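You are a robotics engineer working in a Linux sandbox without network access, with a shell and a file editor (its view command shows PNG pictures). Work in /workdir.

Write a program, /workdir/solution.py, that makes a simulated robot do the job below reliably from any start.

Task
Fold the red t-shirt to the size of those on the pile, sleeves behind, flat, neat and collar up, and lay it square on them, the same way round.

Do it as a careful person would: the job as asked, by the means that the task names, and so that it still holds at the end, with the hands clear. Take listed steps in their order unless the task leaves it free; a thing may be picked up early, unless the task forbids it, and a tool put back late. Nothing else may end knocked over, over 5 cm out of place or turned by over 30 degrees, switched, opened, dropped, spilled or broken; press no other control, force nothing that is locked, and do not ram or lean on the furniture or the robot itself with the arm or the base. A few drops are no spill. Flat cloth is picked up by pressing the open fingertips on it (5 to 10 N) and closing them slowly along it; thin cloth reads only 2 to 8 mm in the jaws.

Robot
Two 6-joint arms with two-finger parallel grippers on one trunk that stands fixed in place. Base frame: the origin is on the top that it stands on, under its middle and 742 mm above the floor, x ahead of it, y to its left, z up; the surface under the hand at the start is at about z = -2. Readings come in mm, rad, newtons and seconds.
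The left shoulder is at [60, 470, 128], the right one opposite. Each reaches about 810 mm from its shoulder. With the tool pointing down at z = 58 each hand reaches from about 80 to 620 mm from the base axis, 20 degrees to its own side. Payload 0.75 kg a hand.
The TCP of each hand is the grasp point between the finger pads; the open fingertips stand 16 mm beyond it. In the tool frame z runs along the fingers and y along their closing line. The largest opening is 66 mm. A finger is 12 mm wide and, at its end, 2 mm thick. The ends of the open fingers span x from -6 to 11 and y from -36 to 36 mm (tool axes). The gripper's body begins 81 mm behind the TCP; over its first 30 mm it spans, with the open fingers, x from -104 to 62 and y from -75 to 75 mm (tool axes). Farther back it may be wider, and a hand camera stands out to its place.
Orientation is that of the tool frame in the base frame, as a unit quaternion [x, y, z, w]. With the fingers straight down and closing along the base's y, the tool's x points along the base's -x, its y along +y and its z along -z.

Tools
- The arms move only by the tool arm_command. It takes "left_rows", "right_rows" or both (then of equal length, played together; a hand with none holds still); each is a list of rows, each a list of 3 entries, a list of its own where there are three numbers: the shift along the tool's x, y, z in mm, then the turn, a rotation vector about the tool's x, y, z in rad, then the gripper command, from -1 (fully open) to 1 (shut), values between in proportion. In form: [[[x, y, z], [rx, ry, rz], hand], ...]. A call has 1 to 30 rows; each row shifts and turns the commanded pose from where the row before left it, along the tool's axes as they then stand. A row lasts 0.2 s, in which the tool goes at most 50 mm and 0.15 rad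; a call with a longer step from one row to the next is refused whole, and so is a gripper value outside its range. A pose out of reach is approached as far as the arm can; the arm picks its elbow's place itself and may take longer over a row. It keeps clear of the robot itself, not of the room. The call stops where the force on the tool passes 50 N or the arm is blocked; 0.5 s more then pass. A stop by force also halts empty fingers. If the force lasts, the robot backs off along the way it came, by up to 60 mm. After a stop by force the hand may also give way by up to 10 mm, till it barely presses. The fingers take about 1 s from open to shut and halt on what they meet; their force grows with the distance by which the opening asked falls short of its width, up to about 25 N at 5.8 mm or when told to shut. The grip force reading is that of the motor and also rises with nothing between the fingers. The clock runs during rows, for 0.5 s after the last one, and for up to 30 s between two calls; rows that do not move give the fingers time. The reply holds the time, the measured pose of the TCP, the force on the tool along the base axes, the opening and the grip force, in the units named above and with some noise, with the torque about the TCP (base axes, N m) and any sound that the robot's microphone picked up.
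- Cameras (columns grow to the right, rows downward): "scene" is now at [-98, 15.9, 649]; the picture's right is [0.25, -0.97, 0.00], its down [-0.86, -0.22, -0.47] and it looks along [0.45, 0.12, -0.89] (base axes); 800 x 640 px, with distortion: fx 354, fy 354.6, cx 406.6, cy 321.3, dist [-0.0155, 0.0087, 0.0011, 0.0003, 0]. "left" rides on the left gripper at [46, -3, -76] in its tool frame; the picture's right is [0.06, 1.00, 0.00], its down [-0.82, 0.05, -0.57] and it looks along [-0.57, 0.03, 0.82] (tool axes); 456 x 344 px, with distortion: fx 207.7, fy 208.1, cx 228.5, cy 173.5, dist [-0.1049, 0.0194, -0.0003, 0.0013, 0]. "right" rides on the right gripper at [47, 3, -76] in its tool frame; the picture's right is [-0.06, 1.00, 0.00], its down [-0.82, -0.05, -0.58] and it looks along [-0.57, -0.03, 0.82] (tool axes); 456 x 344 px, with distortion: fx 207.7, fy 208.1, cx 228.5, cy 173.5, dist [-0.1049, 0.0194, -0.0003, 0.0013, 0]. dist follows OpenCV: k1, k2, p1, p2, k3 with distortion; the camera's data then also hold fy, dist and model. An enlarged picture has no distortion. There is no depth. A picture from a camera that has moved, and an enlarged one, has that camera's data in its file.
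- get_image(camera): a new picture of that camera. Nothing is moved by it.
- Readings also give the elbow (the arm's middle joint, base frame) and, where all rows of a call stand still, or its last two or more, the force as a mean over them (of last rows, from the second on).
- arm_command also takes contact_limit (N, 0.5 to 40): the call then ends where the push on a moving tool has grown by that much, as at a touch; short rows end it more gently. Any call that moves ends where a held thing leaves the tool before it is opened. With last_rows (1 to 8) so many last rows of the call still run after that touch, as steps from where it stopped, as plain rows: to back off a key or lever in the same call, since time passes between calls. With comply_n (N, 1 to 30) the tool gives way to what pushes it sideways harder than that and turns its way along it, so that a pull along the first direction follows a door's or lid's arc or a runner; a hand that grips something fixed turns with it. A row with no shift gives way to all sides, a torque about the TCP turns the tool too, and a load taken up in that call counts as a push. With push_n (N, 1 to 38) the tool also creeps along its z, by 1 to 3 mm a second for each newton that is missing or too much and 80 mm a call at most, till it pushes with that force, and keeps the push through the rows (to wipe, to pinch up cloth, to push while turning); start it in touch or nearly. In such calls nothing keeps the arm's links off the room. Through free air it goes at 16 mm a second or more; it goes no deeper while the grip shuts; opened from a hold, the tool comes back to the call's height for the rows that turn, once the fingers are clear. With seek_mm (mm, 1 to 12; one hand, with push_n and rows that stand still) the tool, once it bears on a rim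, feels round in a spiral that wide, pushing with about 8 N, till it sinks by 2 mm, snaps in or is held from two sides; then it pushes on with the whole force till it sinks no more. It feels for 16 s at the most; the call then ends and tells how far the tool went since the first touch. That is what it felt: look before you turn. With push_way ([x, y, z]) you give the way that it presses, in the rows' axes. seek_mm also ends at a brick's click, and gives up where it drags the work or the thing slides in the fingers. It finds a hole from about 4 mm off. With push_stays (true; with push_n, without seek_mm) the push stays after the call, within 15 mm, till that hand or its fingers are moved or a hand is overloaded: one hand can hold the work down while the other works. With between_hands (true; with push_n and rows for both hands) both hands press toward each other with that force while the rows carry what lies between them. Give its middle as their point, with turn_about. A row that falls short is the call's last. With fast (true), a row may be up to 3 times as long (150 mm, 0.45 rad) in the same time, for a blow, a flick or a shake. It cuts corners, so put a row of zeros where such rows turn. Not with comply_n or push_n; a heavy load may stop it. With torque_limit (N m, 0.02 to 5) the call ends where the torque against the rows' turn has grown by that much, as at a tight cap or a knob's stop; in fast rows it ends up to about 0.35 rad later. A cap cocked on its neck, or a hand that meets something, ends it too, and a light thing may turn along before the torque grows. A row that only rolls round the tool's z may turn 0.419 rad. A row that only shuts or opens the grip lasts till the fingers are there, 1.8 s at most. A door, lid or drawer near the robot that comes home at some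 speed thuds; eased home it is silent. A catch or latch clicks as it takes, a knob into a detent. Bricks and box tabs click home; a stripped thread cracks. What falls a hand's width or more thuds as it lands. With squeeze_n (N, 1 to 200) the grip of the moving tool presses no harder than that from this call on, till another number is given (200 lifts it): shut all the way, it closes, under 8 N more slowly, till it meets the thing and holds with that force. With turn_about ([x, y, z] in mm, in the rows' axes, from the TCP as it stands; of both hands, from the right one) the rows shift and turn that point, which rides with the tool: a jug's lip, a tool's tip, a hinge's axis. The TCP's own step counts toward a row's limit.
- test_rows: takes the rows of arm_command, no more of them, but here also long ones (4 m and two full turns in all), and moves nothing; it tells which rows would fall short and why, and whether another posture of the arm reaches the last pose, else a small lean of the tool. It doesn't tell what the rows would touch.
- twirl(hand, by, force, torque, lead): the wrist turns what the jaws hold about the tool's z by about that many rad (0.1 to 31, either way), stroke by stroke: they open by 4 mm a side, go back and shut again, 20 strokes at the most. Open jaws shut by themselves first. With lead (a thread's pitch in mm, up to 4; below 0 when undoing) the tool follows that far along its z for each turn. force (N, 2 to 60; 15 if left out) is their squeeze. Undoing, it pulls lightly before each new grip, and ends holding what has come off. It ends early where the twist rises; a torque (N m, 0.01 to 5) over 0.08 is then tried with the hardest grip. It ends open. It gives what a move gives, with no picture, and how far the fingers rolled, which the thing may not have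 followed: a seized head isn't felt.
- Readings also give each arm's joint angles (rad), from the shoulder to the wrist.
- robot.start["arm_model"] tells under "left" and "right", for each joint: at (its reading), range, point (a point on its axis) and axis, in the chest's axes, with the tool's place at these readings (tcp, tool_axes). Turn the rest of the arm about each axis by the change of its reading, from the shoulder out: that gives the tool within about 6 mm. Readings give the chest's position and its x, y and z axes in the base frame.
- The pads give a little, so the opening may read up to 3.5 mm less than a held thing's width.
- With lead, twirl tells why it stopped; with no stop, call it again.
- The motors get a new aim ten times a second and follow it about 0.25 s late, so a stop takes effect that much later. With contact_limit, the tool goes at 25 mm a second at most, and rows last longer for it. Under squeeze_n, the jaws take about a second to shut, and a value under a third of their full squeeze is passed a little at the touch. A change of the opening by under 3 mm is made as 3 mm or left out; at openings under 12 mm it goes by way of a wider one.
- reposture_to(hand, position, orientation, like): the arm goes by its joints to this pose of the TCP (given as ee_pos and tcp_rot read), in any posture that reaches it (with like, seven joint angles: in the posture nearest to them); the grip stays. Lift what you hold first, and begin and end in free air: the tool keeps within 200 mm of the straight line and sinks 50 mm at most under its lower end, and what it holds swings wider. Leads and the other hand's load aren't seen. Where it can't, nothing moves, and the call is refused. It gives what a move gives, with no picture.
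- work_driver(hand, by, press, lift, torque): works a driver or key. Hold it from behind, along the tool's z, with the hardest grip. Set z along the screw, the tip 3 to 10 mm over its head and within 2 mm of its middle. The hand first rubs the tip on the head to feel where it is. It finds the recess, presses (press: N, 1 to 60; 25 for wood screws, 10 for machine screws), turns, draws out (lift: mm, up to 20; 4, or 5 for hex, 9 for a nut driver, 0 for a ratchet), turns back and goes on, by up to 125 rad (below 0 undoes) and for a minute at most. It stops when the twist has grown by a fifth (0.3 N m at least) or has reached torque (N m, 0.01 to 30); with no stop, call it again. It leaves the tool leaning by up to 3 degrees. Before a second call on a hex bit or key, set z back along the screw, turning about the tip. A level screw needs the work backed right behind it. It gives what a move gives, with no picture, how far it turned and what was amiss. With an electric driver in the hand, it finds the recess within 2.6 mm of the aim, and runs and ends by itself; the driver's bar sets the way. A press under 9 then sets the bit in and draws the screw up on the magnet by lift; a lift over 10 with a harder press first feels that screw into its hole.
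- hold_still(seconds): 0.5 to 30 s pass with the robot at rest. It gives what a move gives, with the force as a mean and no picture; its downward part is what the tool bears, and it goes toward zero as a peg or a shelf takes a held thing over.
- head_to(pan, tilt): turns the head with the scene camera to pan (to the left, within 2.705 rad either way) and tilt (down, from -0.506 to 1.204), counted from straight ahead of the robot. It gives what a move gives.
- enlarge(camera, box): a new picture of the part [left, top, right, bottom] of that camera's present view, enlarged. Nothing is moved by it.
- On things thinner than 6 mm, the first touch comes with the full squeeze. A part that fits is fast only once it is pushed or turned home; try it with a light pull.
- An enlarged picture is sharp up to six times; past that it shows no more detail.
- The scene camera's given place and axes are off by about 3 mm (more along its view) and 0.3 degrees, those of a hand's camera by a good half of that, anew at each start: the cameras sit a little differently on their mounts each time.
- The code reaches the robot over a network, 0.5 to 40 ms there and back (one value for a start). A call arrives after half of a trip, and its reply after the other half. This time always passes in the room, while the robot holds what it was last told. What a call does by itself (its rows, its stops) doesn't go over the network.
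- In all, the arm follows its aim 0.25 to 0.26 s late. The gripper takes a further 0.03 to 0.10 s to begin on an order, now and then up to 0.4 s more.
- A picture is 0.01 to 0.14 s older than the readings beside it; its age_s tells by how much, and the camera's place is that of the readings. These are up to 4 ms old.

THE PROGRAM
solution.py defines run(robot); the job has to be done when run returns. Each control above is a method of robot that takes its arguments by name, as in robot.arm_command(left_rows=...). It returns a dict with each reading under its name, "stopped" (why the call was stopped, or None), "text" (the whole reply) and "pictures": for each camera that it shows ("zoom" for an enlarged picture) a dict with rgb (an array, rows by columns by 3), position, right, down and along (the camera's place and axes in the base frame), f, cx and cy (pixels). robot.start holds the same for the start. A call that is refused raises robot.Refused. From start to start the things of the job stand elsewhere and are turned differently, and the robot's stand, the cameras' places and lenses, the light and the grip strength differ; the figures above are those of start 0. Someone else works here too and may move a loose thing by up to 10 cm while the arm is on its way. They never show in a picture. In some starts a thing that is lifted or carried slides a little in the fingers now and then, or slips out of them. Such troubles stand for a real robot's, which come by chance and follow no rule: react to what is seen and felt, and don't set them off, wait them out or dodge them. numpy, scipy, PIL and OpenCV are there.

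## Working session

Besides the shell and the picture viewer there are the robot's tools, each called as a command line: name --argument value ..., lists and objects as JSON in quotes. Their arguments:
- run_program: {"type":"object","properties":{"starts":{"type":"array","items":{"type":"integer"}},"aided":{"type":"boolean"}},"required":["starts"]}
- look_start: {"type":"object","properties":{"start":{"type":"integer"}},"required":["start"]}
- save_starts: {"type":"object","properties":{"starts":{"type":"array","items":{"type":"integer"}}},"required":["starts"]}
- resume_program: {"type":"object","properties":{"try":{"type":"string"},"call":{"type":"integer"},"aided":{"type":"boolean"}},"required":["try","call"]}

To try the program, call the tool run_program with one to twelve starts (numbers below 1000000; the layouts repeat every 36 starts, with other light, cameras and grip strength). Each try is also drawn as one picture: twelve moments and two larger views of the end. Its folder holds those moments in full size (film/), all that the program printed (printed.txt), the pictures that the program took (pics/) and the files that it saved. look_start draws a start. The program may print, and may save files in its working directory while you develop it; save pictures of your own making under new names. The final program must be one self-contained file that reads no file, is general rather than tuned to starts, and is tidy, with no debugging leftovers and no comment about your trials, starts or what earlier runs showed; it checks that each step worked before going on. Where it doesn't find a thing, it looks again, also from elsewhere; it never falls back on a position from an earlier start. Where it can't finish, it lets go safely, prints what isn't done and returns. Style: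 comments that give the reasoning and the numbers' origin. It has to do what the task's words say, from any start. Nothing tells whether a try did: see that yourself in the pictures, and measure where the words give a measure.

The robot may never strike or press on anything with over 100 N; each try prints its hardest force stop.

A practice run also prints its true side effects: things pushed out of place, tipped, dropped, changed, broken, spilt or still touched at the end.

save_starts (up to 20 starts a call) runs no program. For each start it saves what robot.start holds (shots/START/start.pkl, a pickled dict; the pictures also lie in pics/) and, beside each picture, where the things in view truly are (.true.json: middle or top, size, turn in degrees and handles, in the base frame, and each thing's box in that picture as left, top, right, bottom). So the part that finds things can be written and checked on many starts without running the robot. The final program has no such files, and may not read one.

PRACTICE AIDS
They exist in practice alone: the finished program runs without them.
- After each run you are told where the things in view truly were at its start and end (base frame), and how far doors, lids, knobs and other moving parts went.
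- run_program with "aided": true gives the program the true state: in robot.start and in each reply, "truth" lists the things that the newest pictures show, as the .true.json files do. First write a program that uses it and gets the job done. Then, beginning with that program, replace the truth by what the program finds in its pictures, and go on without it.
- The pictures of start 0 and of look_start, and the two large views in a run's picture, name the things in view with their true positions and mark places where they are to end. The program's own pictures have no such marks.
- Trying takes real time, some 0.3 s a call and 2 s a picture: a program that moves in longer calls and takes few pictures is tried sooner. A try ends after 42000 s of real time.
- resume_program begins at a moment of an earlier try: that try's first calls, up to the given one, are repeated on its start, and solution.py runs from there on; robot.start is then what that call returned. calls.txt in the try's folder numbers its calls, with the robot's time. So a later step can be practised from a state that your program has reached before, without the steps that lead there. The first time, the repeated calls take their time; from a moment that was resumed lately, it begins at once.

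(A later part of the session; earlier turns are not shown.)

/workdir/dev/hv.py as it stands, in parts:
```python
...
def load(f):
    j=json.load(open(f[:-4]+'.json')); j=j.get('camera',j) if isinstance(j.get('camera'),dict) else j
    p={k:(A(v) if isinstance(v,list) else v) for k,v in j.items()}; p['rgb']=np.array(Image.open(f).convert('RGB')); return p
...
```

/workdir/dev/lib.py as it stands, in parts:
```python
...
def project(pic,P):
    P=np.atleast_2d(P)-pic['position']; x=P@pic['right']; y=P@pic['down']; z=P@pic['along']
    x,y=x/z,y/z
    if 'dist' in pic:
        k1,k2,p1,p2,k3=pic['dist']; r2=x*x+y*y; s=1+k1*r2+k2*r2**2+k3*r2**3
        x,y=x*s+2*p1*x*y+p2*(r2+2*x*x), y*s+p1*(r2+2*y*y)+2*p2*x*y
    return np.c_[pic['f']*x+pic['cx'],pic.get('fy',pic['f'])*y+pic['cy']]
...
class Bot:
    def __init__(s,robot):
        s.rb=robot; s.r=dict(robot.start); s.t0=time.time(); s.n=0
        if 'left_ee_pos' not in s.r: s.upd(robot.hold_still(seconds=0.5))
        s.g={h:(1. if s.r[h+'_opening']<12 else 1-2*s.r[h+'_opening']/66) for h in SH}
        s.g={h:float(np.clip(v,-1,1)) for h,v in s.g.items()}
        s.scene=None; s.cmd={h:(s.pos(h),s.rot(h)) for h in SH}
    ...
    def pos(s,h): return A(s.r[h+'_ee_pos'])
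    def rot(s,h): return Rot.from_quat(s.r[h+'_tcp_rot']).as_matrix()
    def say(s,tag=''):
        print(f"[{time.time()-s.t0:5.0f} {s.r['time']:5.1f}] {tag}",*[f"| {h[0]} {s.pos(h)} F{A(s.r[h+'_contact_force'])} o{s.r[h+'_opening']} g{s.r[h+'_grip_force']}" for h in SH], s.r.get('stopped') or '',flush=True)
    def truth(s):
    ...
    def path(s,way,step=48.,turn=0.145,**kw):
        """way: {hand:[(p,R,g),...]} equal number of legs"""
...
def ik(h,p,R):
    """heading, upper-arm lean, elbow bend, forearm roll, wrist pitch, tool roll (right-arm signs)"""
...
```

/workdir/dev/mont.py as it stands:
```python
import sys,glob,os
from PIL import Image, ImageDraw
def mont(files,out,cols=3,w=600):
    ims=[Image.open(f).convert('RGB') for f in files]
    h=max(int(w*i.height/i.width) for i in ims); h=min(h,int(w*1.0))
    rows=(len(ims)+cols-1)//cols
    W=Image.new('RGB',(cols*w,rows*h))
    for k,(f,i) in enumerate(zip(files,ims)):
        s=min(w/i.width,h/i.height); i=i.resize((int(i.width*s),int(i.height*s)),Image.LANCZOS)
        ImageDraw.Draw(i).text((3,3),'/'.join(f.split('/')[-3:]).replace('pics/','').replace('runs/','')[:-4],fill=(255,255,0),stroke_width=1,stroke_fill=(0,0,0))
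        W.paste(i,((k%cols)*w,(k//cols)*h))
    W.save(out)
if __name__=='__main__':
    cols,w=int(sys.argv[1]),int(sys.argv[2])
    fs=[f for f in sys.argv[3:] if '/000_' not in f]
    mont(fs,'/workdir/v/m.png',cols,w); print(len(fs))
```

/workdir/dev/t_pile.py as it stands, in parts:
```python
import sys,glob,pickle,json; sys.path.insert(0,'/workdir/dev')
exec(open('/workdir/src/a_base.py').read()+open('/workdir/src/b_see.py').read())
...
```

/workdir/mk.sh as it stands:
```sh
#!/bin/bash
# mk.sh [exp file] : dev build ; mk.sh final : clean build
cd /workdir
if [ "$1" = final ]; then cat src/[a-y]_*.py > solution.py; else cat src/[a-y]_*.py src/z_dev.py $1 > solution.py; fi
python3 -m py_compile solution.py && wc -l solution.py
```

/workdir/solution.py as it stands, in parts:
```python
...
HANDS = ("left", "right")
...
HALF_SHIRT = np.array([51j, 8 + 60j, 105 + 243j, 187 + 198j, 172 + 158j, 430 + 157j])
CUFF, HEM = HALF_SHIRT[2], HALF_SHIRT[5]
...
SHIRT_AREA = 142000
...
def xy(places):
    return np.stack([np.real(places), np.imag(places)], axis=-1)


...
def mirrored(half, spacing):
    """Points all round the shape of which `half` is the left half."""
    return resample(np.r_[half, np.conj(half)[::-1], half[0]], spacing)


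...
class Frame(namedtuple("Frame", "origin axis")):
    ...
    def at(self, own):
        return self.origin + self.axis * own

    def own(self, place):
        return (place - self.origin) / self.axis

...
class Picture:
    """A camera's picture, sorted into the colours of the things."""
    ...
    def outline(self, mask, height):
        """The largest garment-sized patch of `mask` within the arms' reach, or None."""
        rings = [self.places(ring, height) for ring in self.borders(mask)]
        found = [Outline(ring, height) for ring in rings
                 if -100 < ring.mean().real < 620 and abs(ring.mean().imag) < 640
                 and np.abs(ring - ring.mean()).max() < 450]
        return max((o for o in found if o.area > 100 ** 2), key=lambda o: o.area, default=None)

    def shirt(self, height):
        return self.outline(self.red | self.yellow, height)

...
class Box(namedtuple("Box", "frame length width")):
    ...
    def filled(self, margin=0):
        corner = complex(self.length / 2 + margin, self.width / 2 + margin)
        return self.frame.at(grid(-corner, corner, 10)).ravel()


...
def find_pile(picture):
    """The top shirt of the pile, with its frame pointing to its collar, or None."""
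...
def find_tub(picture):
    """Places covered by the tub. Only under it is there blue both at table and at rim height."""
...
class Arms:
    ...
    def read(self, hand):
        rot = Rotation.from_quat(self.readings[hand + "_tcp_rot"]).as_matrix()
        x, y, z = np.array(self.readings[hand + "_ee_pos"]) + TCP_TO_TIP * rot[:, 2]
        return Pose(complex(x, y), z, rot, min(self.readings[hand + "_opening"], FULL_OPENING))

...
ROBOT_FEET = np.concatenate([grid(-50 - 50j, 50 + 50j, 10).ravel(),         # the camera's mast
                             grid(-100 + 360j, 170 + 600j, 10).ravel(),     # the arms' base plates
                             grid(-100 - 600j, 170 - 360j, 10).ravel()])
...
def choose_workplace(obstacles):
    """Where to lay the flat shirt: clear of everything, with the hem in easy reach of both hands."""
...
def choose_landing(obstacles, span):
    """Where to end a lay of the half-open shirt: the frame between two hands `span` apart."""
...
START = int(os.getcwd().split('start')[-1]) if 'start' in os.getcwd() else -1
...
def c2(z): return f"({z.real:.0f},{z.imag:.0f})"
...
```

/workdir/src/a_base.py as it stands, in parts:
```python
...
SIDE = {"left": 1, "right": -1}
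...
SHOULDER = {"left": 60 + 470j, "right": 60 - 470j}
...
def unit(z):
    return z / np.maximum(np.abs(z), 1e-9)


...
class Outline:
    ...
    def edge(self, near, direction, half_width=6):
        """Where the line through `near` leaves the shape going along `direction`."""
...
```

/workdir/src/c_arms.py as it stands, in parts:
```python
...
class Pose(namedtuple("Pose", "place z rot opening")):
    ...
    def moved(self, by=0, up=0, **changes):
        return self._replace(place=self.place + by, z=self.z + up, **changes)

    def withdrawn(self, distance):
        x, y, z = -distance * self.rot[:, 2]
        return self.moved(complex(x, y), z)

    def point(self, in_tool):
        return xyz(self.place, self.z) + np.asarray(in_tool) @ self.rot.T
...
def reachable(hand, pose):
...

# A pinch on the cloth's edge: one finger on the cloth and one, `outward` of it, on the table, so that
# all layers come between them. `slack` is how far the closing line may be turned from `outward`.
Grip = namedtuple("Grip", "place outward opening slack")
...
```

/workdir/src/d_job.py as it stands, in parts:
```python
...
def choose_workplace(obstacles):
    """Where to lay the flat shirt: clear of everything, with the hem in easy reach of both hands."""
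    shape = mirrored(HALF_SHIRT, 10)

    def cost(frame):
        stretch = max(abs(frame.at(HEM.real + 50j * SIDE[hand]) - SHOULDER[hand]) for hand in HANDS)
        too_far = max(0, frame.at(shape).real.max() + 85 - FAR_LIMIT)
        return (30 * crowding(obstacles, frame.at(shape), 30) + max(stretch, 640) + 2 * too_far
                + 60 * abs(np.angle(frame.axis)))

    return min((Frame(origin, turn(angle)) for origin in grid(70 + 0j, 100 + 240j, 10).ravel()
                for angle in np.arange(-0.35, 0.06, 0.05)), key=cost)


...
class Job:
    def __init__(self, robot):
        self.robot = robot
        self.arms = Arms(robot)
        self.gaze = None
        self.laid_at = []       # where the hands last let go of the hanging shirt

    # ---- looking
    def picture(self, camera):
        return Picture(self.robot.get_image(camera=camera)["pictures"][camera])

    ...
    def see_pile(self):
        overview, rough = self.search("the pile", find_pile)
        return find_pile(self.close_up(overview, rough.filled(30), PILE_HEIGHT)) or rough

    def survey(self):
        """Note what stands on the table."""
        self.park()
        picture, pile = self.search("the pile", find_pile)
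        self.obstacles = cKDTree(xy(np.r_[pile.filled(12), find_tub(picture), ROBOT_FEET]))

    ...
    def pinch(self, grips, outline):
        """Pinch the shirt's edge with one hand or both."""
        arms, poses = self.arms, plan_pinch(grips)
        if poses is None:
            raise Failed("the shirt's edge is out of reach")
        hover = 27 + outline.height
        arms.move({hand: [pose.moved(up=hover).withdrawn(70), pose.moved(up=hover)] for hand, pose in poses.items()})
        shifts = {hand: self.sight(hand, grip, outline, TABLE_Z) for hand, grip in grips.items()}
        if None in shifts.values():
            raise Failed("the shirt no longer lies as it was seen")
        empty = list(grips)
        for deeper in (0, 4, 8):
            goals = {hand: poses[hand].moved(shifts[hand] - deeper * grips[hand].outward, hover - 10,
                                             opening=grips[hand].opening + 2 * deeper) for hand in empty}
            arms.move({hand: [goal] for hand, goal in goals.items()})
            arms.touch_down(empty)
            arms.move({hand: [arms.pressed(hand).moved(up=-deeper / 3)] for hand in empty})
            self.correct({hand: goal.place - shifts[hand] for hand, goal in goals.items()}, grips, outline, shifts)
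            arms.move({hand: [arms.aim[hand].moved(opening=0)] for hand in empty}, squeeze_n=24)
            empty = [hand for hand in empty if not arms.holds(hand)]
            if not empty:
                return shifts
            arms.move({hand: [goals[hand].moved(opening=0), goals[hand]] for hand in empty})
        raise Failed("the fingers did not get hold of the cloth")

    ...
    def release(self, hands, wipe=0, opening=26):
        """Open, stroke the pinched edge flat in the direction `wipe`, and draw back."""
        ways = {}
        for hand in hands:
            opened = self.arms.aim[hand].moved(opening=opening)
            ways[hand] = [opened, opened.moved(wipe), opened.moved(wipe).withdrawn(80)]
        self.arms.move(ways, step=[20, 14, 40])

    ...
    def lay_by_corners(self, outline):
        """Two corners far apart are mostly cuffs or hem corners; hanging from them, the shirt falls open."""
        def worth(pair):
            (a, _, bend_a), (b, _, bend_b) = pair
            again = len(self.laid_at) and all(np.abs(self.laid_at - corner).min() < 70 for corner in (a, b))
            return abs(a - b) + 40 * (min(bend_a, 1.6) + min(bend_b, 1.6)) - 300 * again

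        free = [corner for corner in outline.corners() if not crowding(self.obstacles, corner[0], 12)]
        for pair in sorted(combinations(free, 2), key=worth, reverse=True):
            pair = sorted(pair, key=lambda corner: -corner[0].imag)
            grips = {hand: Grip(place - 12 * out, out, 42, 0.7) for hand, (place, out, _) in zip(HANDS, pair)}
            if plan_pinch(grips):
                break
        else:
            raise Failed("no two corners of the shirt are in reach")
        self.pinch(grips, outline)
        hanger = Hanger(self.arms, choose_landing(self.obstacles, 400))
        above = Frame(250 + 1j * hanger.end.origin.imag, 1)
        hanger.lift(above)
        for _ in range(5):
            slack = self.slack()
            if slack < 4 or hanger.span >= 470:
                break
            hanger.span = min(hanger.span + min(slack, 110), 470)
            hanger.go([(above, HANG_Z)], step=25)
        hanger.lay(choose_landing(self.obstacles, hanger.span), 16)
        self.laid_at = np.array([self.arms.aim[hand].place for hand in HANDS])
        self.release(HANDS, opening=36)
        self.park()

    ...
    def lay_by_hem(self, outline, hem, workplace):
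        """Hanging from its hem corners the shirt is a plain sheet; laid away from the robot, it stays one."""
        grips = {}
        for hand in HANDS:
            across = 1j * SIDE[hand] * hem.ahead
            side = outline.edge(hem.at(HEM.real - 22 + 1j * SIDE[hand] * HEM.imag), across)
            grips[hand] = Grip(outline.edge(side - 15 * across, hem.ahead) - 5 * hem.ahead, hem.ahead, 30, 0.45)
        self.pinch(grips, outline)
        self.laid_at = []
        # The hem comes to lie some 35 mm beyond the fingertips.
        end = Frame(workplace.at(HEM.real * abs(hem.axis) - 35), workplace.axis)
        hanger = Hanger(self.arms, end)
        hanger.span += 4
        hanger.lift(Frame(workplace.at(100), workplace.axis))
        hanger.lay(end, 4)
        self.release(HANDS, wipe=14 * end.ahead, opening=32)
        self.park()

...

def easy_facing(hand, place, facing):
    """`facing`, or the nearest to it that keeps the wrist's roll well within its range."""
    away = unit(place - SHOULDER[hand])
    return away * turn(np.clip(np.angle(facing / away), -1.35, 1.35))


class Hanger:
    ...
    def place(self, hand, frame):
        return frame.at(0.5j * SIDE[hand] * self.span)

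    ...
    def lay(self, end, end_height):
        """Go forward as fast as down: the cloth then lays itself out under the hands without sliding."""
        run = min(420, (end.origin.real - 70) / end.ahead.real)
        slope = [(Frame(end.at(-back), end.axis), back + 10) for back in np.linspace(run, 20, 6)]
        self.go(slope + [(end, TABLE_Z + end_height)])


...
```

```bash
cd /workdir && python3 - <<'E'
s=open('/workdir/src/d_job.py').read()
s=s.replace('''            try:
                if hem:
''','''            # The edge by which the shirt was just held is straight too, whether it is the hem or not.
            just_held = hem and len(self.laid_at) and abs(hem.at(HEM.real) - np.mean(self.laid_at)) < 90
            try:
                if hem and (outline.area > 0.85 * SHIRT_AREA or not just_held):
''')
s=s.replace('''        self.laid_at = []
        # The hem''','''        # The hem''')
s=s.replace('''        hanger.lay(end, 4)
''','''        hanger.lay(end, 4)
        self.laid_at = np.array([self.arms.aim[hand].place for hand in HANDS])
''')
open('/workdir/src/d_job.py','w').write(s)
E
cat > dev/mock.py <<'E'
"""kinematic mock: python3 dev/mock.py START..  (runs solution.py in /tmp/mock/000_startN)"""
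import sys,os,json,glob,pickle,numpy as np,cv2
sys.path.insert(0,'/workdir/dev')
from scipy.spatial.transform import Rotation as Rot
import lib
class Mock:
    class Refused(Exception): pass
    def __init__(s,n,G):
        s.G=G; s.start=pickle.load(open(f'/workdir/shots/{n%36}/start.pkl','rb')); s.t=0
        s.p={h:np.array(s.start[h+'_ee_pos'],float) for h in lib.SH}; s.R={h:Rot.from_quat(s.start[h+'_tcp_rot']).as_matrix() for h in lib.SH}; s.g={h:-1 for h in lib.SH}
        pic=G['Picture'](s.start['pictures']['scene']); s.pile=G['find_pile'](pic); s.tub=G['find_tub'](pic); s.m=s.ras(pic.shirt(5).points); s.head=(0,1); s.k=0; s.src={}; s.top=0; s.onpile=False
    def px(s,z): z=np.asarray(z); return np.round(np.c_[(z.imag+900)/2,(z.real+300)/2]).astype(np.int32)
    def ras(s,z): return cv2.fillPoly(np.zeros((600,900),np.uint8),[s.px(z)],1)
    def tip(s,h): return s.p[h]+16*s.R[h][:,2]
    def meas(s,h): return s.p[h]+[0,0,max(0,-2-s.tip(h)[2])]
    def rep(s,stopped=None,**k):
        r=dict(stopped=stopped,text='',time=s.t,pictures={})
        for h in lib.SH: r.update({h+'_ee_pos':s.meas(h),h+'_tcp_rot':Rot.from_matrix(s.R[h]).as_quat(),h+'_contact_force':[0,0,0],h+'_opening':round(max(2.,33*(1-s.g[h])),1),h+'_grip_force':0})
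        r.update(k); return r
    def hold_still(s,seconds): s.t+=seconds; return s.rep()
    def head_to(s,pan,tilt): s.head=(pan,tilt); s.t+=1; return s.rep()
    def warp(s,f):
        Z=np.add.outer(np.arange(600)*2-300,1j*(np.arange(900)*2-900)); q=f(Z); return cv2.remap(s.m,((q.imag+900)/2).astype(np.float32),((q.real+300)/2).astype(np.float32),0),Z
    def released(s,hs):
        G=s.G; P={h:complex(*s.tip(h)[:2]) for h in hs}; mid=np.mean(list(P.values()))
        if s.top>400 and len(hs)==2:
            ax=-1j*G['unit'](P['left']-P['right']); s.k+=1
            if s.k==1: sh=np.array([10+130j,-200+190j,-330+0j,-220-190j,0-120j])
            elif s.k==2: sh=G['mirrored'](np.array([10+230j,-40+230j,-80+157j,-300+157j]),5)
            else: sh=G['mirrored'](np.r_[9,G['HALF_SHIRT']],3)-395
            s.m=s.ras(mid+ax*sh)
        elif s.top>240 and len(hs)==2:
            ax=-1j*G['unit'](P['left']-P['right']); s.m=s.ras(mid+ax*np.array([-18+90j,195+90j,195-90j,-18-90j])); s.onpile=True
        else:
            a=np.mean([s.src[h] for h in hs]); n=G['unit'](mid-a); c=(a+mid)/2+6*n
            w,Z=s.warp(lambda Z:Z-2*n*G['dot'](Z-c,n)); s.m=((w|s.m)*(G['dot'](Z-c,n)>0)).astype(np.uint8)
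        s.top=0
    def arm_command(s,contact_limit=None,**k):
        hs=[h for h in lib.SH if h+'_rows' in k]; N=len(k[hs[0]+'_rows']); assert 1<=N<=30 and all(len(k[h+'_rows'])==N for h in hs); s.t+=.5
        for i in range(N):
            s.t+=.2; rel=[]; stop=None
            for h in hs:
                d,rv,g=k[h+'_rows'][i]; f=3 if k.get('fast') else 1; assert np.linalg.norm(d)<=50*f and np.linalg.norm(rv)<=.15*f and -1<=g<=1,(d,rv,g)
                old=s.tip(h); s.p[h]=s.p[h]+s.R[h]@d; s.R[h]=s.R[h]@Rot.from_rotvec(rv).as_matrix(); t=s.tip(h)
                if g==1 and s.g[h]<1: s.src[h]=complex(*t[:2]); s.t+=1
                if g<1 and s.g[h]==1: rel.append(h); s.t+=.5
                if g==1: s.top=max(s.top,t[2])
                s.g[h]=g; q=lib.ik(h,s.p[h],s.R[h])
                if q is None or q[4]>2.2 or abs(q[3])>3 or abs(q[5])>3.05 : print('MOCK unreachable',h,t.round(),q)
                o=s.pile.frame.own(complex(*t[:2]))
                if t[2]<12 and abs(o.real)<100 and abs(o.imag)<82:
                    dz=complex(*(t-old)[:2]); s.pile=s.pile._replace(frame=s.pile.frame._replace(origin=s.pile.frame.origin+dz))
                    if s.onpile: s.m=s.warp(lambda Z:Z-dz)[0]
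                if contact_limit and t[2]<-4 and not stop: stop=f"stopped in row {i+1} ({h} hand): the force on the tool changed by as much as was asked; x"
            B=[s.tip(h)+s.G['BODY']@s.R[h].T for h in lib.SH]; gap=np.linalg.norm(B[0][:,None]-B[1],axis=2).min()
            if gap<75: print('MOCK hands near',gap.round())
            if rel: s.released(rel)
            if stop:
                for h in hs: s.p[h]=s.meas(h)
                return s.rep(stop)
        return s.rep()
    def cam(s,c):
        if c=='scene':
            p,t=s.head; al=np.array([np.cos(p)*np.cos(t),np.sin(p)*np.cos(t),-np.sin(t)]); r=np.array([np.sin(p),-np.cos(p),0])
            return dict(position=np.array([-98.,10,649]),right=r,down=np.cross(al,r),along=al,f=354.,cx=400.,cy=320.),(800,640)
        R=s.R[c]; return dict(position=s.meas(c)+R@[46,0,-76],right=R@[0,1,0],down=R@[-.82,0,-.572],along=R@[-.572,0,.82],f=208.,cx=228.,cy=172.),(456,344)
    def render(s,c,size):
        u,v=np.meshgrid(np.arange(size[0]),np.arange(size[1])); d=((u-c['cx'])/c['f'])[...,None]*c['right']+((v-c['cy'])/c['f'])[...,None]*c['down']+c['along']
        im=np.zeros(d.shape,np.uint8)+np.uint8([200,195,180]); F=s.pile.frame; k=complex(s.pile.length,s.pile.width)/2
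        tub=cv2.fillConvexPoly(np.zeros((600,900),np.uint8),cv2.convexHull(s.px(s.tub)),1); tub=cv2.erode(tub,np.ones((21,21)))
        for m,z,col in((tub,-4,(80,140,200)),(tub,66,(80,140,200)),(s.ras(F.at(np.array([k,k.conjugate(),-k,-k.conjugate()]))),22,(90,140,85)),(s.ras(F.at(np.array([50+40j,62+40j,62-40j,50-40j]))),32,(60,100,55)),(s.m,52 if s.onpile else 0,(190,70,50))):
            P=c['position']+d*((z-c['position'][2])/np.minimum(d[...,2:],-1e-3)); im[cv2.remap(m,((P[...,1]+900)/2).astype(np.float32),((P[...,0]+300)/2).astype(np.float32),0)>0]=col
        return dict(c,rgb=im)
    def get_image(s,camera): return s.rep(pictures={camera:s.render(*s.cam(camera))})
    def enlarge(s,camera,box):
        c,size=s.cam(camera); z=min(size[0]/(box[2]-box[0]),size[1]/(box[3]-box[1]))
        c.update(f=c['f']*z,cx=(c['cx']-(box[0]+box[2])/2)*z+400,cy=(c['cy']-(box[1]+box[3])/2)*z+320); return s.rep(pictures={'zoom':s.render(c,(800,640))})
out=sys.stdout
for n in map(int,sys.argv[1:]):
    d=f'/tmp/mock/000_start{n}'; os.system(f'rm -rf {d}; mkdir -p {d}'); os.chdir(d); G={}; exec(compile(open('/workdir/solution.py').read(),'solution.py','exec'),G)
    m=Mock(n,G); G['run'](m); sys.stdout.flush(); sys.stdout=out; print(n,'sim time',round(m.t),flush=True)
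    os.system("test -f log.txt && grep -v -E '^(#|LOOK|PINCH|  sight|  slack)' log.txt | uniq | head -30")
E
./mk.sh; time python3 dev/mock.py 8 0 16 31; cut -c1-170 /tmp/mock/000_start8/log.txt | head -70
```

```text
964 solution.py
8 sim time 139
MOCK unreachable right [480. -69.  92.] None
MOCK hands near 51.0
MOCK hands near 14.0
MOCK hands near 9.0
MOCK hands near 11.0
MOCK hands near 68.0
MOCK unreachable left [ 84.  78. 375.] [-1.6  0.2  0.7  0.1  2.1  3.1]
0 sim time 71
Starting over: the left hand does not reach far enough
MOCK unreachable right [450. -45. 111.] None
MOCK hands near 75.0
MOCK hands near 73.0
MOCK hands near 72.0
MOCK hands near 70.0
MOCK hands near 71.0
MOCK hands near 72.0
MOCK hands near 74.0
MOCK hands near 73.0
Starting over: the shirt's edge is out of reach
Traceback (most recent call last):
  File "solution.py", line 963, in run
    try: (globals().get('experiment') or _run)(Spy(robot))
         ~~~~~~~~~~~~~~~~~~~~~~~~~~~~~~~~~~~~~^^^^^^^^^^^^
  File "solution.py", line 885, in run
    shirt = job.spread()
  File "solution.py", line 711, in spread
    raise Failed("the shirt would not lie flat")
Failed: the shirt would not lie flat
16 sim time 69
Starting over: the left hand does not reach far enough
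Starting over: the shirt's edge is out of reach
Traceback (most recent call last):
  File "solution.py", line 963, in run
    try: (globals().get('experiment') or _run)(Spy(robot))
         ~~~~~~~~~~~~~~~~~~~~~~~~~~~~~~~~~~~~~^^^^^^^^^^^^
  File "solution.py", line 885, in run
    shirt = job.spread()
  File "solution.py", line 711, in spread
    raise Failed("the shirt would not lie flat")
Failed: the shirt would not lie flat
31 sim time 142
MOCK hands near 41.0
MOCK hands near 27.0
MOCK hands near 28.0
MOCK hands near 59.0
MOCK unreachable right [ 85. -66. 375.] [ 1.6  0.2  0.7 -0.1  2.  -3.1]
#2 [0 2.8] survey/park n9 | l [250 470 230] F[0 0 0] o66.0 | r [ 250 -470  230] F[0 0 0] o66.0  
LOOK t01 call 6 area 37 None
PINCH left (426,73) out 37 facing -53 lean 0.00
PINCH right (182,-3) out -168 facing 102 lean 0.00
#7 [1 7.3] _/pinch n15 | l [428  71  30] F[0 0 0] o42.0 | r [181  -1  30] F[0 0 0] o42.0  
  sight left h01 (2,1) floor -4
  sight right h02 (2,-1) floor -4
#10 [1 8.0] _/pinch n1 | l [430  71  20] F[0 0 0] o42.0 | r [183  -2  20] F[0 0 0] o42.0  
#11 [1 9.5] pinch/touch_down n9 | l [430  71  -2] F[0 0 0] o42.0 | r [183  -2  -2] F[0 0 0] o42.0 stopped in row 5 (left hand): touch 
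#12 [1 10.2] pinch/touch_down n5 | r [183  -2  -2] F[0 0 0] o42.0 stopped in row 1 (right hand): touch 
#13 [1 10.9] _/pinch n1 | l [427  74  -2] F[0 0 0] o42.0 | r [182  -5  -2] F[0 0 0] o42.0  
  sight left h03 (2,1) floor -4
  sight right h04 (2,-1) floor -4
#16 [1 13.6] _/pinch n1 | l [427  74  -2] F[0 0 0] o2.0 | r [182  -5  -2] F[0 0 0] o2.0  
#17 [1 14.9] lay_by_corners/lift n4 | l [427  74 140] F[0 0 0] o2.0 | r [182  -5 140] F[0 0 0] o2.0  
#18 [1 17.8] lift/go n12 | l [250 189 470] F[0 0 0] o2.0 | r [250 -69 470] F[0 0 0] o2.0  
  slack 0 span 257
#20 [1 22.5] lay/go n21 | l [480 189  12] F[0 0 0] o2.0 | r [480 -69  12] F[0 0 0] o2.0  
MOCK unreachable right [480. -69.  92.] None
#21 [1 25.0] lay_by_corners/release n5 | l [480 189  92] F[0 0 0] o36.0 | r [480 -69  92] F[0 0 0] o36.0  
#22 [1 27.7] lay_by_corners/park n11 | l [250 470 230] F[0 0 0] o36.0 | r [ 250 -470  230] F[0 0 0] o36.0  
LOOK t02 call 24 area 91 None
PINCH left (478,182) out 35 facing -55 lean 0.00
PINCH right (262,-118) out -112 facing -22 lean 0.00
#25 [2 31.0] _/pinch n14 | l [479 180  30] F[0 0 0] o42.0 | r [ 265 -119   30] F[0 0 0] o42.0  
  sight left h05 (2,2) floor -4
  sight right h06 (1,-0) floor -4
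#28 [2 31.7] _/pinch n1 | l [481 182  20] F[0 0 0] o42.0 | r [ 265 -119   20] F[0 0 0] o42.0  
#29 [2 33.2] pinch/touch_down n9 | l [481 182  -2] F[0 0 0] o42.0 | r [ 265 -119   -2] F[0 0 0] o42.0 stopped in row 5 (left hand): touch 
#30 [2 33.9] pinch/touch_down n5 | r [ 265 -119   -2] F[0 0 0] o42.0 stopped in row 1 (right hand): touch 
#31 [2 34.6] _/pinch n1 | l [477 184  -2] F[0 0 0] o42.0 | r [ 264 -122   -2] F[0 0 0] o42.0  
  sight left h07 (2,2) floor -4
  sight right h08 (1,0) floor -4
#34 [2 37.3] _/pinch n1 | l [477 184  -2] F[0 0 0] o2.0 | r [ 264 -122   -2] F[0 0 0] o2.0  
#35 [2 38.6] lay_by_corners/lift n4 | l [477 184 140] F[0 0 0] o2.0 | r [ 264 -122  140] F[0 0 0] o2.0  
#36 [2 41.1] lift/go n10 | l [250 246 470] F[0 0 0] o2.0 | r [ 250 -126  470] F[0 0 0] o2.0  
  slack 205 span 373
#38 [2 42.0] lay_by_corners/go n2 | l [250 295 470] F[0 0 0] o2.0 | r [ 250 -175  470] F[0 0 0] o2.0  
  slack 167 span 470
#40 [3 46.7] lay/go n21 | l [480 295  12] F[0 0 0] o2.0 | r [ 480 -175   12] F[0 0 0] o2.0  
#41 [3 49.2] lay_by_corners/release n5 | l [480 295  92] F[0 0 0] o36.0 | r [ 480 -175   92] F[0 0 0] o36.0  
#42 [3 51.5] lay_by_corners/park n9 | l [250 470 230] F[0 0 0] o36.0 | r [ 250 -470  230] F[0 0 0] o36.0  
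LOOK t03 call 44 area 108 None
PINCH left (185,-82) out -180 facing -90 lean 0.00
PINCH right (185,202) out -180 facing 90 lean 0.55
MOCK hands near 51.0
MOCK hands near 14.0
MOCK hands near 9.0
MOCK hands near 11.0
MOCK hands near 68.0
#45 [3 55.4] _/pinch n17 | l [185 -84  26] F[0 0 0] o30.0 | r [185 211  26] F[0 0 0] o30.0  
  sight left h09 (-1,1) floor -4
  sight right h10 (-1,1) floor -4
#48 [3 56.1] _/pinch n1 | l [184 -84  16] F[0 0 0] o30.0 | r [184 212  16] F[0 0 0] o30.0  
#49 [3 57.4] pinch/touch_down n8 | l [184 -84  -2] F[0 0 0] o30.0 | r [184 212  -2] F[0 0 0] o30.0 stopped in row 4 (right hand): touch 
#50 [3 58.1] pinch/touch_down n5 | l [184 -84  -2] F[0 0 0] o30.0 stopped in row 1 (left hand): touch 
#51 [3 58.8] _/pinch n1 | l [183 -79  -2] F[0 0 0] o30.0 | r [183 205  -2] F[0 0 0] o30.0  
  sight left h11 (-1,1) floor -3
  sight right h12 (-1,11) floor -9
#54 [3 60.5] pinch/correct n6 | r [184 221  -2] F[0 0 0] o30.0  
  sight right h13 (-1,9) floor -9
#56 [3 63.2] _/pinch n1 | l [183 -79  -2] F[0 0 0] o2.0 | r [184 221  -2] F[0 0 0] o2.0  
#57 [3 64.5] lay_by_hem/lift n4 | l [183 -79 140] F[0 0 0] o2.0 | r [184 221 140] F[0 0 0] o2.0  
MOCK unreachable left [ 84.  78. 375.] [-1.6  0.2  0.7  0.1  2.1  3.1]
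#58 [3 70.6] lift/go n28 | l [180 152 470] F[0 0 0] o2.0 | r [ 180 -152  470] F[0 0 0] o2.0  
#59 [3 74.9] lay/go n19 | l [475 152   0] F[0 0 0] o2.0 | r [ 475 -152    0] F[0 0 0] o2.0  
#60 [3 77.2] lay_by_hem/release n4 | l [489 152  80] F[0 0 0] o32.0 | r [ 489 -152   80] F[0 0 0] o32.0  
#61 [3 79.7] lay_by_hem/park n10 | l [250 470 230] F[0 0 0] o32.0 | r [ 250 -470  230] F[0 0 0] o32.0  
LOOK t04 call 63 area 144 None
LOOK t05 call 65 area 144 None
real	0m23.234s
user	0m22.281s
sys	0m1.330s
```

```bash
cd /workdir && python3 - <<'E'
s=open('/workdir/src/d_job.py').read()
s=s.replace('''        grips = {}
        for hand in HANDS:
            across = 1j * SIDE[hand] * hem.ahead
            side = outline.edge(hem.at(HEM.real - 22 + 1j * SIDE[hand] * HEM.imag), across)
            grips[hand] = Grip(outline.edge(side - 15 * across, hem.ahead) - 5 * hem.ahead, hem.ahead, 30, 0.45)
        self.pinch(grips, outline)
''','''        grips = []
        for across in (1j * hem.ahead, -1j * hem.ahead):
            side = outline.edge(hem.at(HEM.real - 22) + HEM.imag * across, across)
            grips.append(Grip(outline.edge(side - 15 * across, hem.ahead) - 5 * hem.ahead, hem.ahead, 30, 0.45))
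        self.pinch(share_out(grips), outline)
''')
s=s.replace('''            pair = sorted(pair, key=lambda corner: -corner[0].imag)
            grips = {hand: Grip(place - 12 * out, out, 42, 0.7) for hand, (place, out, _) in zip(HANDS, pair)}
''','''            grips = share_out([Grip(place - 12 * out, out, 42, 0.7) for place, out, _ in pair])
''')
s=s.replace('''def easy_facing(''','''def share_out(grips):
    """Of two grips, the one farther left goes to the left hand."""
    return dict(zip(HANDS, sorted(grips, key=lambda grip: -grip.place.imag)))


def easy_facing(''')
s=s.replace("pose.moved(up=hover).withdrawn(70)","withdrawn(hand, pose.moved(up=hover), 70)").replace("opened.moved(wipe).withdrawn(80)","withdrawn(hand, opened.moved(wipe), 80)")
open('/workdir/src/d_job.py','w').write(s)
s=open('/workdir/src/c_arms.py').read()
s=s.replace('''    def withdrawn(self, distance):
        x, y, z = -distance * self.rot[:, 2]
        return self.moved(complex(x, y), z)

''','')
s=s.replace('''# A pinch on the cloth's edge''','''def withdrawn(hand, pose, distance):
    """The pose drawn back along the fingers, and toward the shoulder as far as the reach asks for."""
    x, y, z = -distance * pose.rot[:, 2]
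    poses = [pose.moved(complex(x, y) + inward * unit(SHOULDER[hand] - pose.place), max(z, distance / 2))
             for inward in range(0, 100, 10)]
    return next((pose for pose in poses if reachable(hand, pose)), poses[0])


# A pinch on the cloth's edge''')
open('/workdir/src/c_arms.py','w').write(s)
E
./mk.sh; time python3 dev/mock.py 8 0 16 31 2 5 7 9 13 19 24 33
```

```text
971 solution.py
8 sim time 133
0 sim time 140
Starting over: the left hand does not reach far enough
MOCK hands near 75.0
MOCK hands near 73.0
MOCK hands near 72.0
MOCK hands near 70.0
MOCK hands near 71.0
MOCK hands near 72.0
MOCK hands near 74.0
MOCK hands near 73.0
16 sim time 137
Starting over: the left hand does not reach far enough
31 sim time 135
2 sim time 134
Starting over: the left hand does not reach far enough
MOCK unreachable left [125. 411.  33.] [ 2.5 -0.6  3.   0.1  1.5 -3.1]
MOCK unreachable left [125. 413.  29.] [ 2.5 -0.2  3.   0.   1.3 -3.1]
MOCK unreachable left [126. 414.  24.] [ 2.5  0.1  3.   0.   1.1 -3.1]
MOCK unreachable left [126. 416.  19.] [ 2.5  0.4  2.9  0.   1.1 -3.1]
MOCK unreachable left [126. 417.  14.] [ 2.5  0.6  2.8  0.   1.1 -3.1]
MOCK unreachable left [106. 434.  27.] [ 2.5  0.5  2.8  0.   1.3 -3.1]
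MOCK unreachable left [ 85. 450.  41.] [ 2.5  0.4  2.7  0.   1.4 -3.1]
MOCK unreachable left [ 65. 466.  54.] [ 2.5  0.4  2.6  0.   1.6 -3.1]
MOCK unreachable left [ 83. 467.  72.] [ 2.4  0.1  2.7 -0.1  1.6 -3.1]
MOCK unreachable left [102. 467.  89.] [ 2.3 -0.2  2.8 -0.1  1.7  3.1]
5 sim time 136
7 sim time 115
Traceback (most recent call last):
  File "solution.py", line 970, in run
    try: (globals().get('experiment') or _run)(Spy(robot))
         ~~~~~~~~~~~~~~~~~~~~~~~~~~~~~~~~~~~~~^^^^^^^^^^^^
  File "solution.py", line 893, in run
    shirt = job.fold_sides(shirt)
  File "solution.py", line 808, in fold_sides
    shift = self.pinch({hand: Grip(place, outward, 30, 0.3)}, outline)[hand]
            ~~~~~~~~~~^^^^^^^^^^^^^^^^^^^^^^^^^^^^^^^^^^^^^^^^^^^^^^^^
  File "solution.py", line 928, in w
    def w(*a, **k): return fn(old, *a, **k)
                           ~~^^^^^^^^^^^^^^
  File "solution.py", line 954, in _
    return old(s, grips, outline, *a, **k)
  File "solution.py", line 628, in pinch
    raise Failed("the shirt's edge is out of reach")
Failed: the shirt's edge is out of reach
9 sim time 135
MOCK unreachable left [181. 381. 459.] [-0.8 -0.5  1.1  0.1  2.2 -0.4]
MOCK unreachable left [147. 359. 453.] [-1.1 -0.5  1.1  0.1  2.3 -0.7]
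MOCK unreachable left [112. 337. 447.] [-1.3 -0.5  1.1  0.1  2.3 -1.1]
MOCK unreachable left [ 78. 315. 441.] [-1.5 -0.5  1.2  0.1  2.2 -1.3]
13 sim time 134
19 sim time 136
24 sim time 135
33 sim time 136
real	1m9.266s
user	1m6.261s
sys	0m3.948s
```

```bash
cd /workdir && for s in 16 31 5; do grep -B14 -m1 "Starting over" /tmp/mock/000_start$s/log.txt | grep -E "PINCH|lift|slack|lay"; done; tail -22 /tmp/mock/000_start7/log.txt | head -9; cat > dev/t_place.py <<'E'
import pickle
exec(open('/workdir/solution.py').read())
for s in range(36):
    st=pickle.load(open(f'/workdir/shots/{s}/start.pkl','rb')); p=Picture(st['pictures']['scene']); pile=find_pile(p); ob=cKDTree(xy(np.r_[pile.filled(12),find_tub(p),ROBOT_FEET]))
    t=time.time(); w=choose_workplace(ob); l=choose_landing(ob,460); sh=mirrored(HALF_SHIRT,10)
    print(s,c2(w.origin),round(np.degrees(np.angle(w.axis))),'gap',ob.query(xy(w.at(sh)))[0].min().round(),'reach',round(abs(w.at(430-50j)-SHOULDER['right'])),'| landing',c2(l.origin),round(np.degrees(np.angle(l.axis))),ob.query(xy(l.at(np.array([230j,-230j]))))[0].round(),round(time.time()-t,2))
E
python3 dev/t_place.py
```

```text
#37 [2 39.7] lay_by_corners/lift n4 | l [478 284 140] F[0 0 0] o2.0 | r [265 -23 140] F[0 0 0] o2.0  
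#38 [2 42.2] lift/go n10 | l [250 346 470] F[0 0 0] o2.0 | r [250 -26 470] F[0 0 0] o2.0  
  slack 219 span 373
#40 [2 43.1] lay_by_corners/go n2 | l [250 395 470] F[0 0 0] o2.0 | r [250 -75 470] F[0 0 0] o2.0  
  slack 173 span 470
#95 [5 111.0] fold_sides/fold n7 | r [ 94 -57  14] F[0 0 0] o2.0  
#96 [5 112.8] fold_sides/release n4 | r [ 94 -57  94] F[0 0 0] o26.0  
#97 [5 114.7] fold_sides/park n7 | r [ 250 -300  230] F[0 0 0] o26.0  
LOOK t08 call 99 area 67 None
PINCH left (57,-58) out 67 None
Traceback (most recent call last):
  File "solution.py", line 970, in run
    try: (globals().get('experiment') or _run)(Spy(robot))
         ~~~~~~~~~~~~~~~~~~~~~~~~~~~~~~~~~~~~~^^^^^^^^^^^^
0 (80,190) -11 gap 18.0 reach 680 | landing (500,190) 6 [ 71. 136.] 0.16
1 (70,170) -14 gap 27.0 reach 638 | landing (480,60) 0 [200. 174.] 0.14
2 (70,200) -17 gap 20.0 reach 640 | landing (480,100) 0 [ 76. 167.] 0.14
3 (70,170) -14 gap 27.0 reach 638 | landing (480,90) 0 [150. 124.] 0.16
4 (80,110) -9 gap 24.0 reach 640 | landing (480,130) 0 [82. 89.] 0.15
5 (80,0) 0 gap 30.0 reach 616 | landing (480,60) 0 [117. 100.] 0.15
6 (70,170) -14 gap 27.0 reach 638 | landing (480,100) -6 [ 71. 177.] 0.15
7 (80,60) -3 gap 28.0 reach 640 | landing (500,60) -6 [71. 99.] 0.15
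8 (80,0) 0 gap 30.0 reach 616 | landing (480,60) 0 [120. 125.] 0.15
9 (90,140) -3 gap 23.0 reach 706 | landing (480,170) 17 [ 60. 101.] 0.15
10 (70,180) -14 gap 23.0 reach 646 | landing (480,150) 17 [ 63. 118.] 0.15
11 (70,170) -14 gap 27.0 reach 638 | landing (480,50) -6 [ 71. 119.] 0.15
12 (70,140) -11 gap 24.0 reach 635 | landing (480,180) 6 [111.  98.] 0.15
13 (80,30) 0 gap 29.0 reach 636 | landing (480,50) 0 [80. 87.] 0.14
14 (80,220) -20 gap 23.0 reach 641 | landing (480,140) 0 [100. 119.] 0.15
15 (70,140) -11 gap 24.0 reach 635 | landing (480,60) 0 [150. 133.] 0.14
16 (70,180) -14 gap 26.0 reach 646 | landing (480,160) 0 [ 90. 138.] 0.14
17 (80,0) 0 gap 30.0 reach 616 | landing (480,60) 0 [110. 183.] 0.14
18 (70,170) -14 gap 27.0 reach 638 | landing (480,60) 0 [180. 244.] 0.13
19 (70,170) -14 gap 27.0 reach 638 | landing (480,50) -6 [71. 96.] 0.13
20 (80,0) 0 gap 30.0 reach 616 | landing (480,-20) 0 [ 81. 122.] 0.15
21 (70,200) -17 gap 22.0 reach 640 | landing (480,130) 0 [171. 112.] 0.13
22 (70,140) -11 gap 24.0 reach 635 | landing (500,50) -6 [ 71. 109.] 0.13
23 (80,130) -11 gap 31.0 reach 635 | landing (480,60) 0 [ 95. 198.] 0.14
24 (80,0) 0 gap 30.0 reach 616 | landing (480,60) 0 [ 86. 123.] 0.12
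25 (80,110) -9 gap 24.0 reach 640 | landing (480,70) 0 [110.  98.] 0.13
26 (80,50) -3 gap 28.0 reach 633 | landing (480,60) 0 [ 90. 131.] 0.14
27 (80,20) 0 gap 30.0 reach 629 | landing (480,60) 0 [85. 95.] 0.14
28 (80,0) 0 gap 30.0 reach 616 | landing (480,70) 0 [100.  82.] 0.13
29 (70,170) -14 gap 27.0 reach 638 | landing (480,120) 0 [130. 227.] 0.14
30 (80,20) 0 gap 30.0 reach 629 | landing (490,30) 0 [ 80. 113.] 0.13
31 (80,0) 0 gap 30.0 reach 616 | landing (480,50) 11 [ 66. 306.] 0.14
32 (80,60) -3 gap 28.0 reach 640 | landing (480,80) 0 [100. 130.] 0.14
33 (80,0) 0 gap 30.0 reach 616 | landing (480,-20) 0 [80. 73.] 0.13
34 (70,170) -14 gap 27.0 reach 638 | landing (480,60) 0 [140. 144.] 0.15
35 (80,0) 0 gap 30.0 reach 616 | landing (480,50) 0 [ 80. 129.] 0.13
```

```bash
cd /workdir && python3 dev/mont.py 4 400 /tmp/mock/000_start7/t0[5-8].png; sed -i "s#if '/000_' not in f#if 'pics/000_' not in f#" dev/mont.py; python3 dev/mont.py 4 400 /tmp/mock/000_start7/t0[5-8].png
```

```text
4Traceback (most recent call last):
  File "/workdir/dev/mont.py", line 16, in <module>
    mont(fs,'/workdir/v/m.png',cols,w); print(len(fs))
    ~~~~^^^^^^^^^^^^^^^^^^^^^^^^^^^^^^
  File "/workdir/dev/mont.py", line 5, in mont
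    h=max(int(w*i.height/i.width) for i in ims); h=min(h,int(w*1.0))
ValueError: max() iterable argument is empty
```

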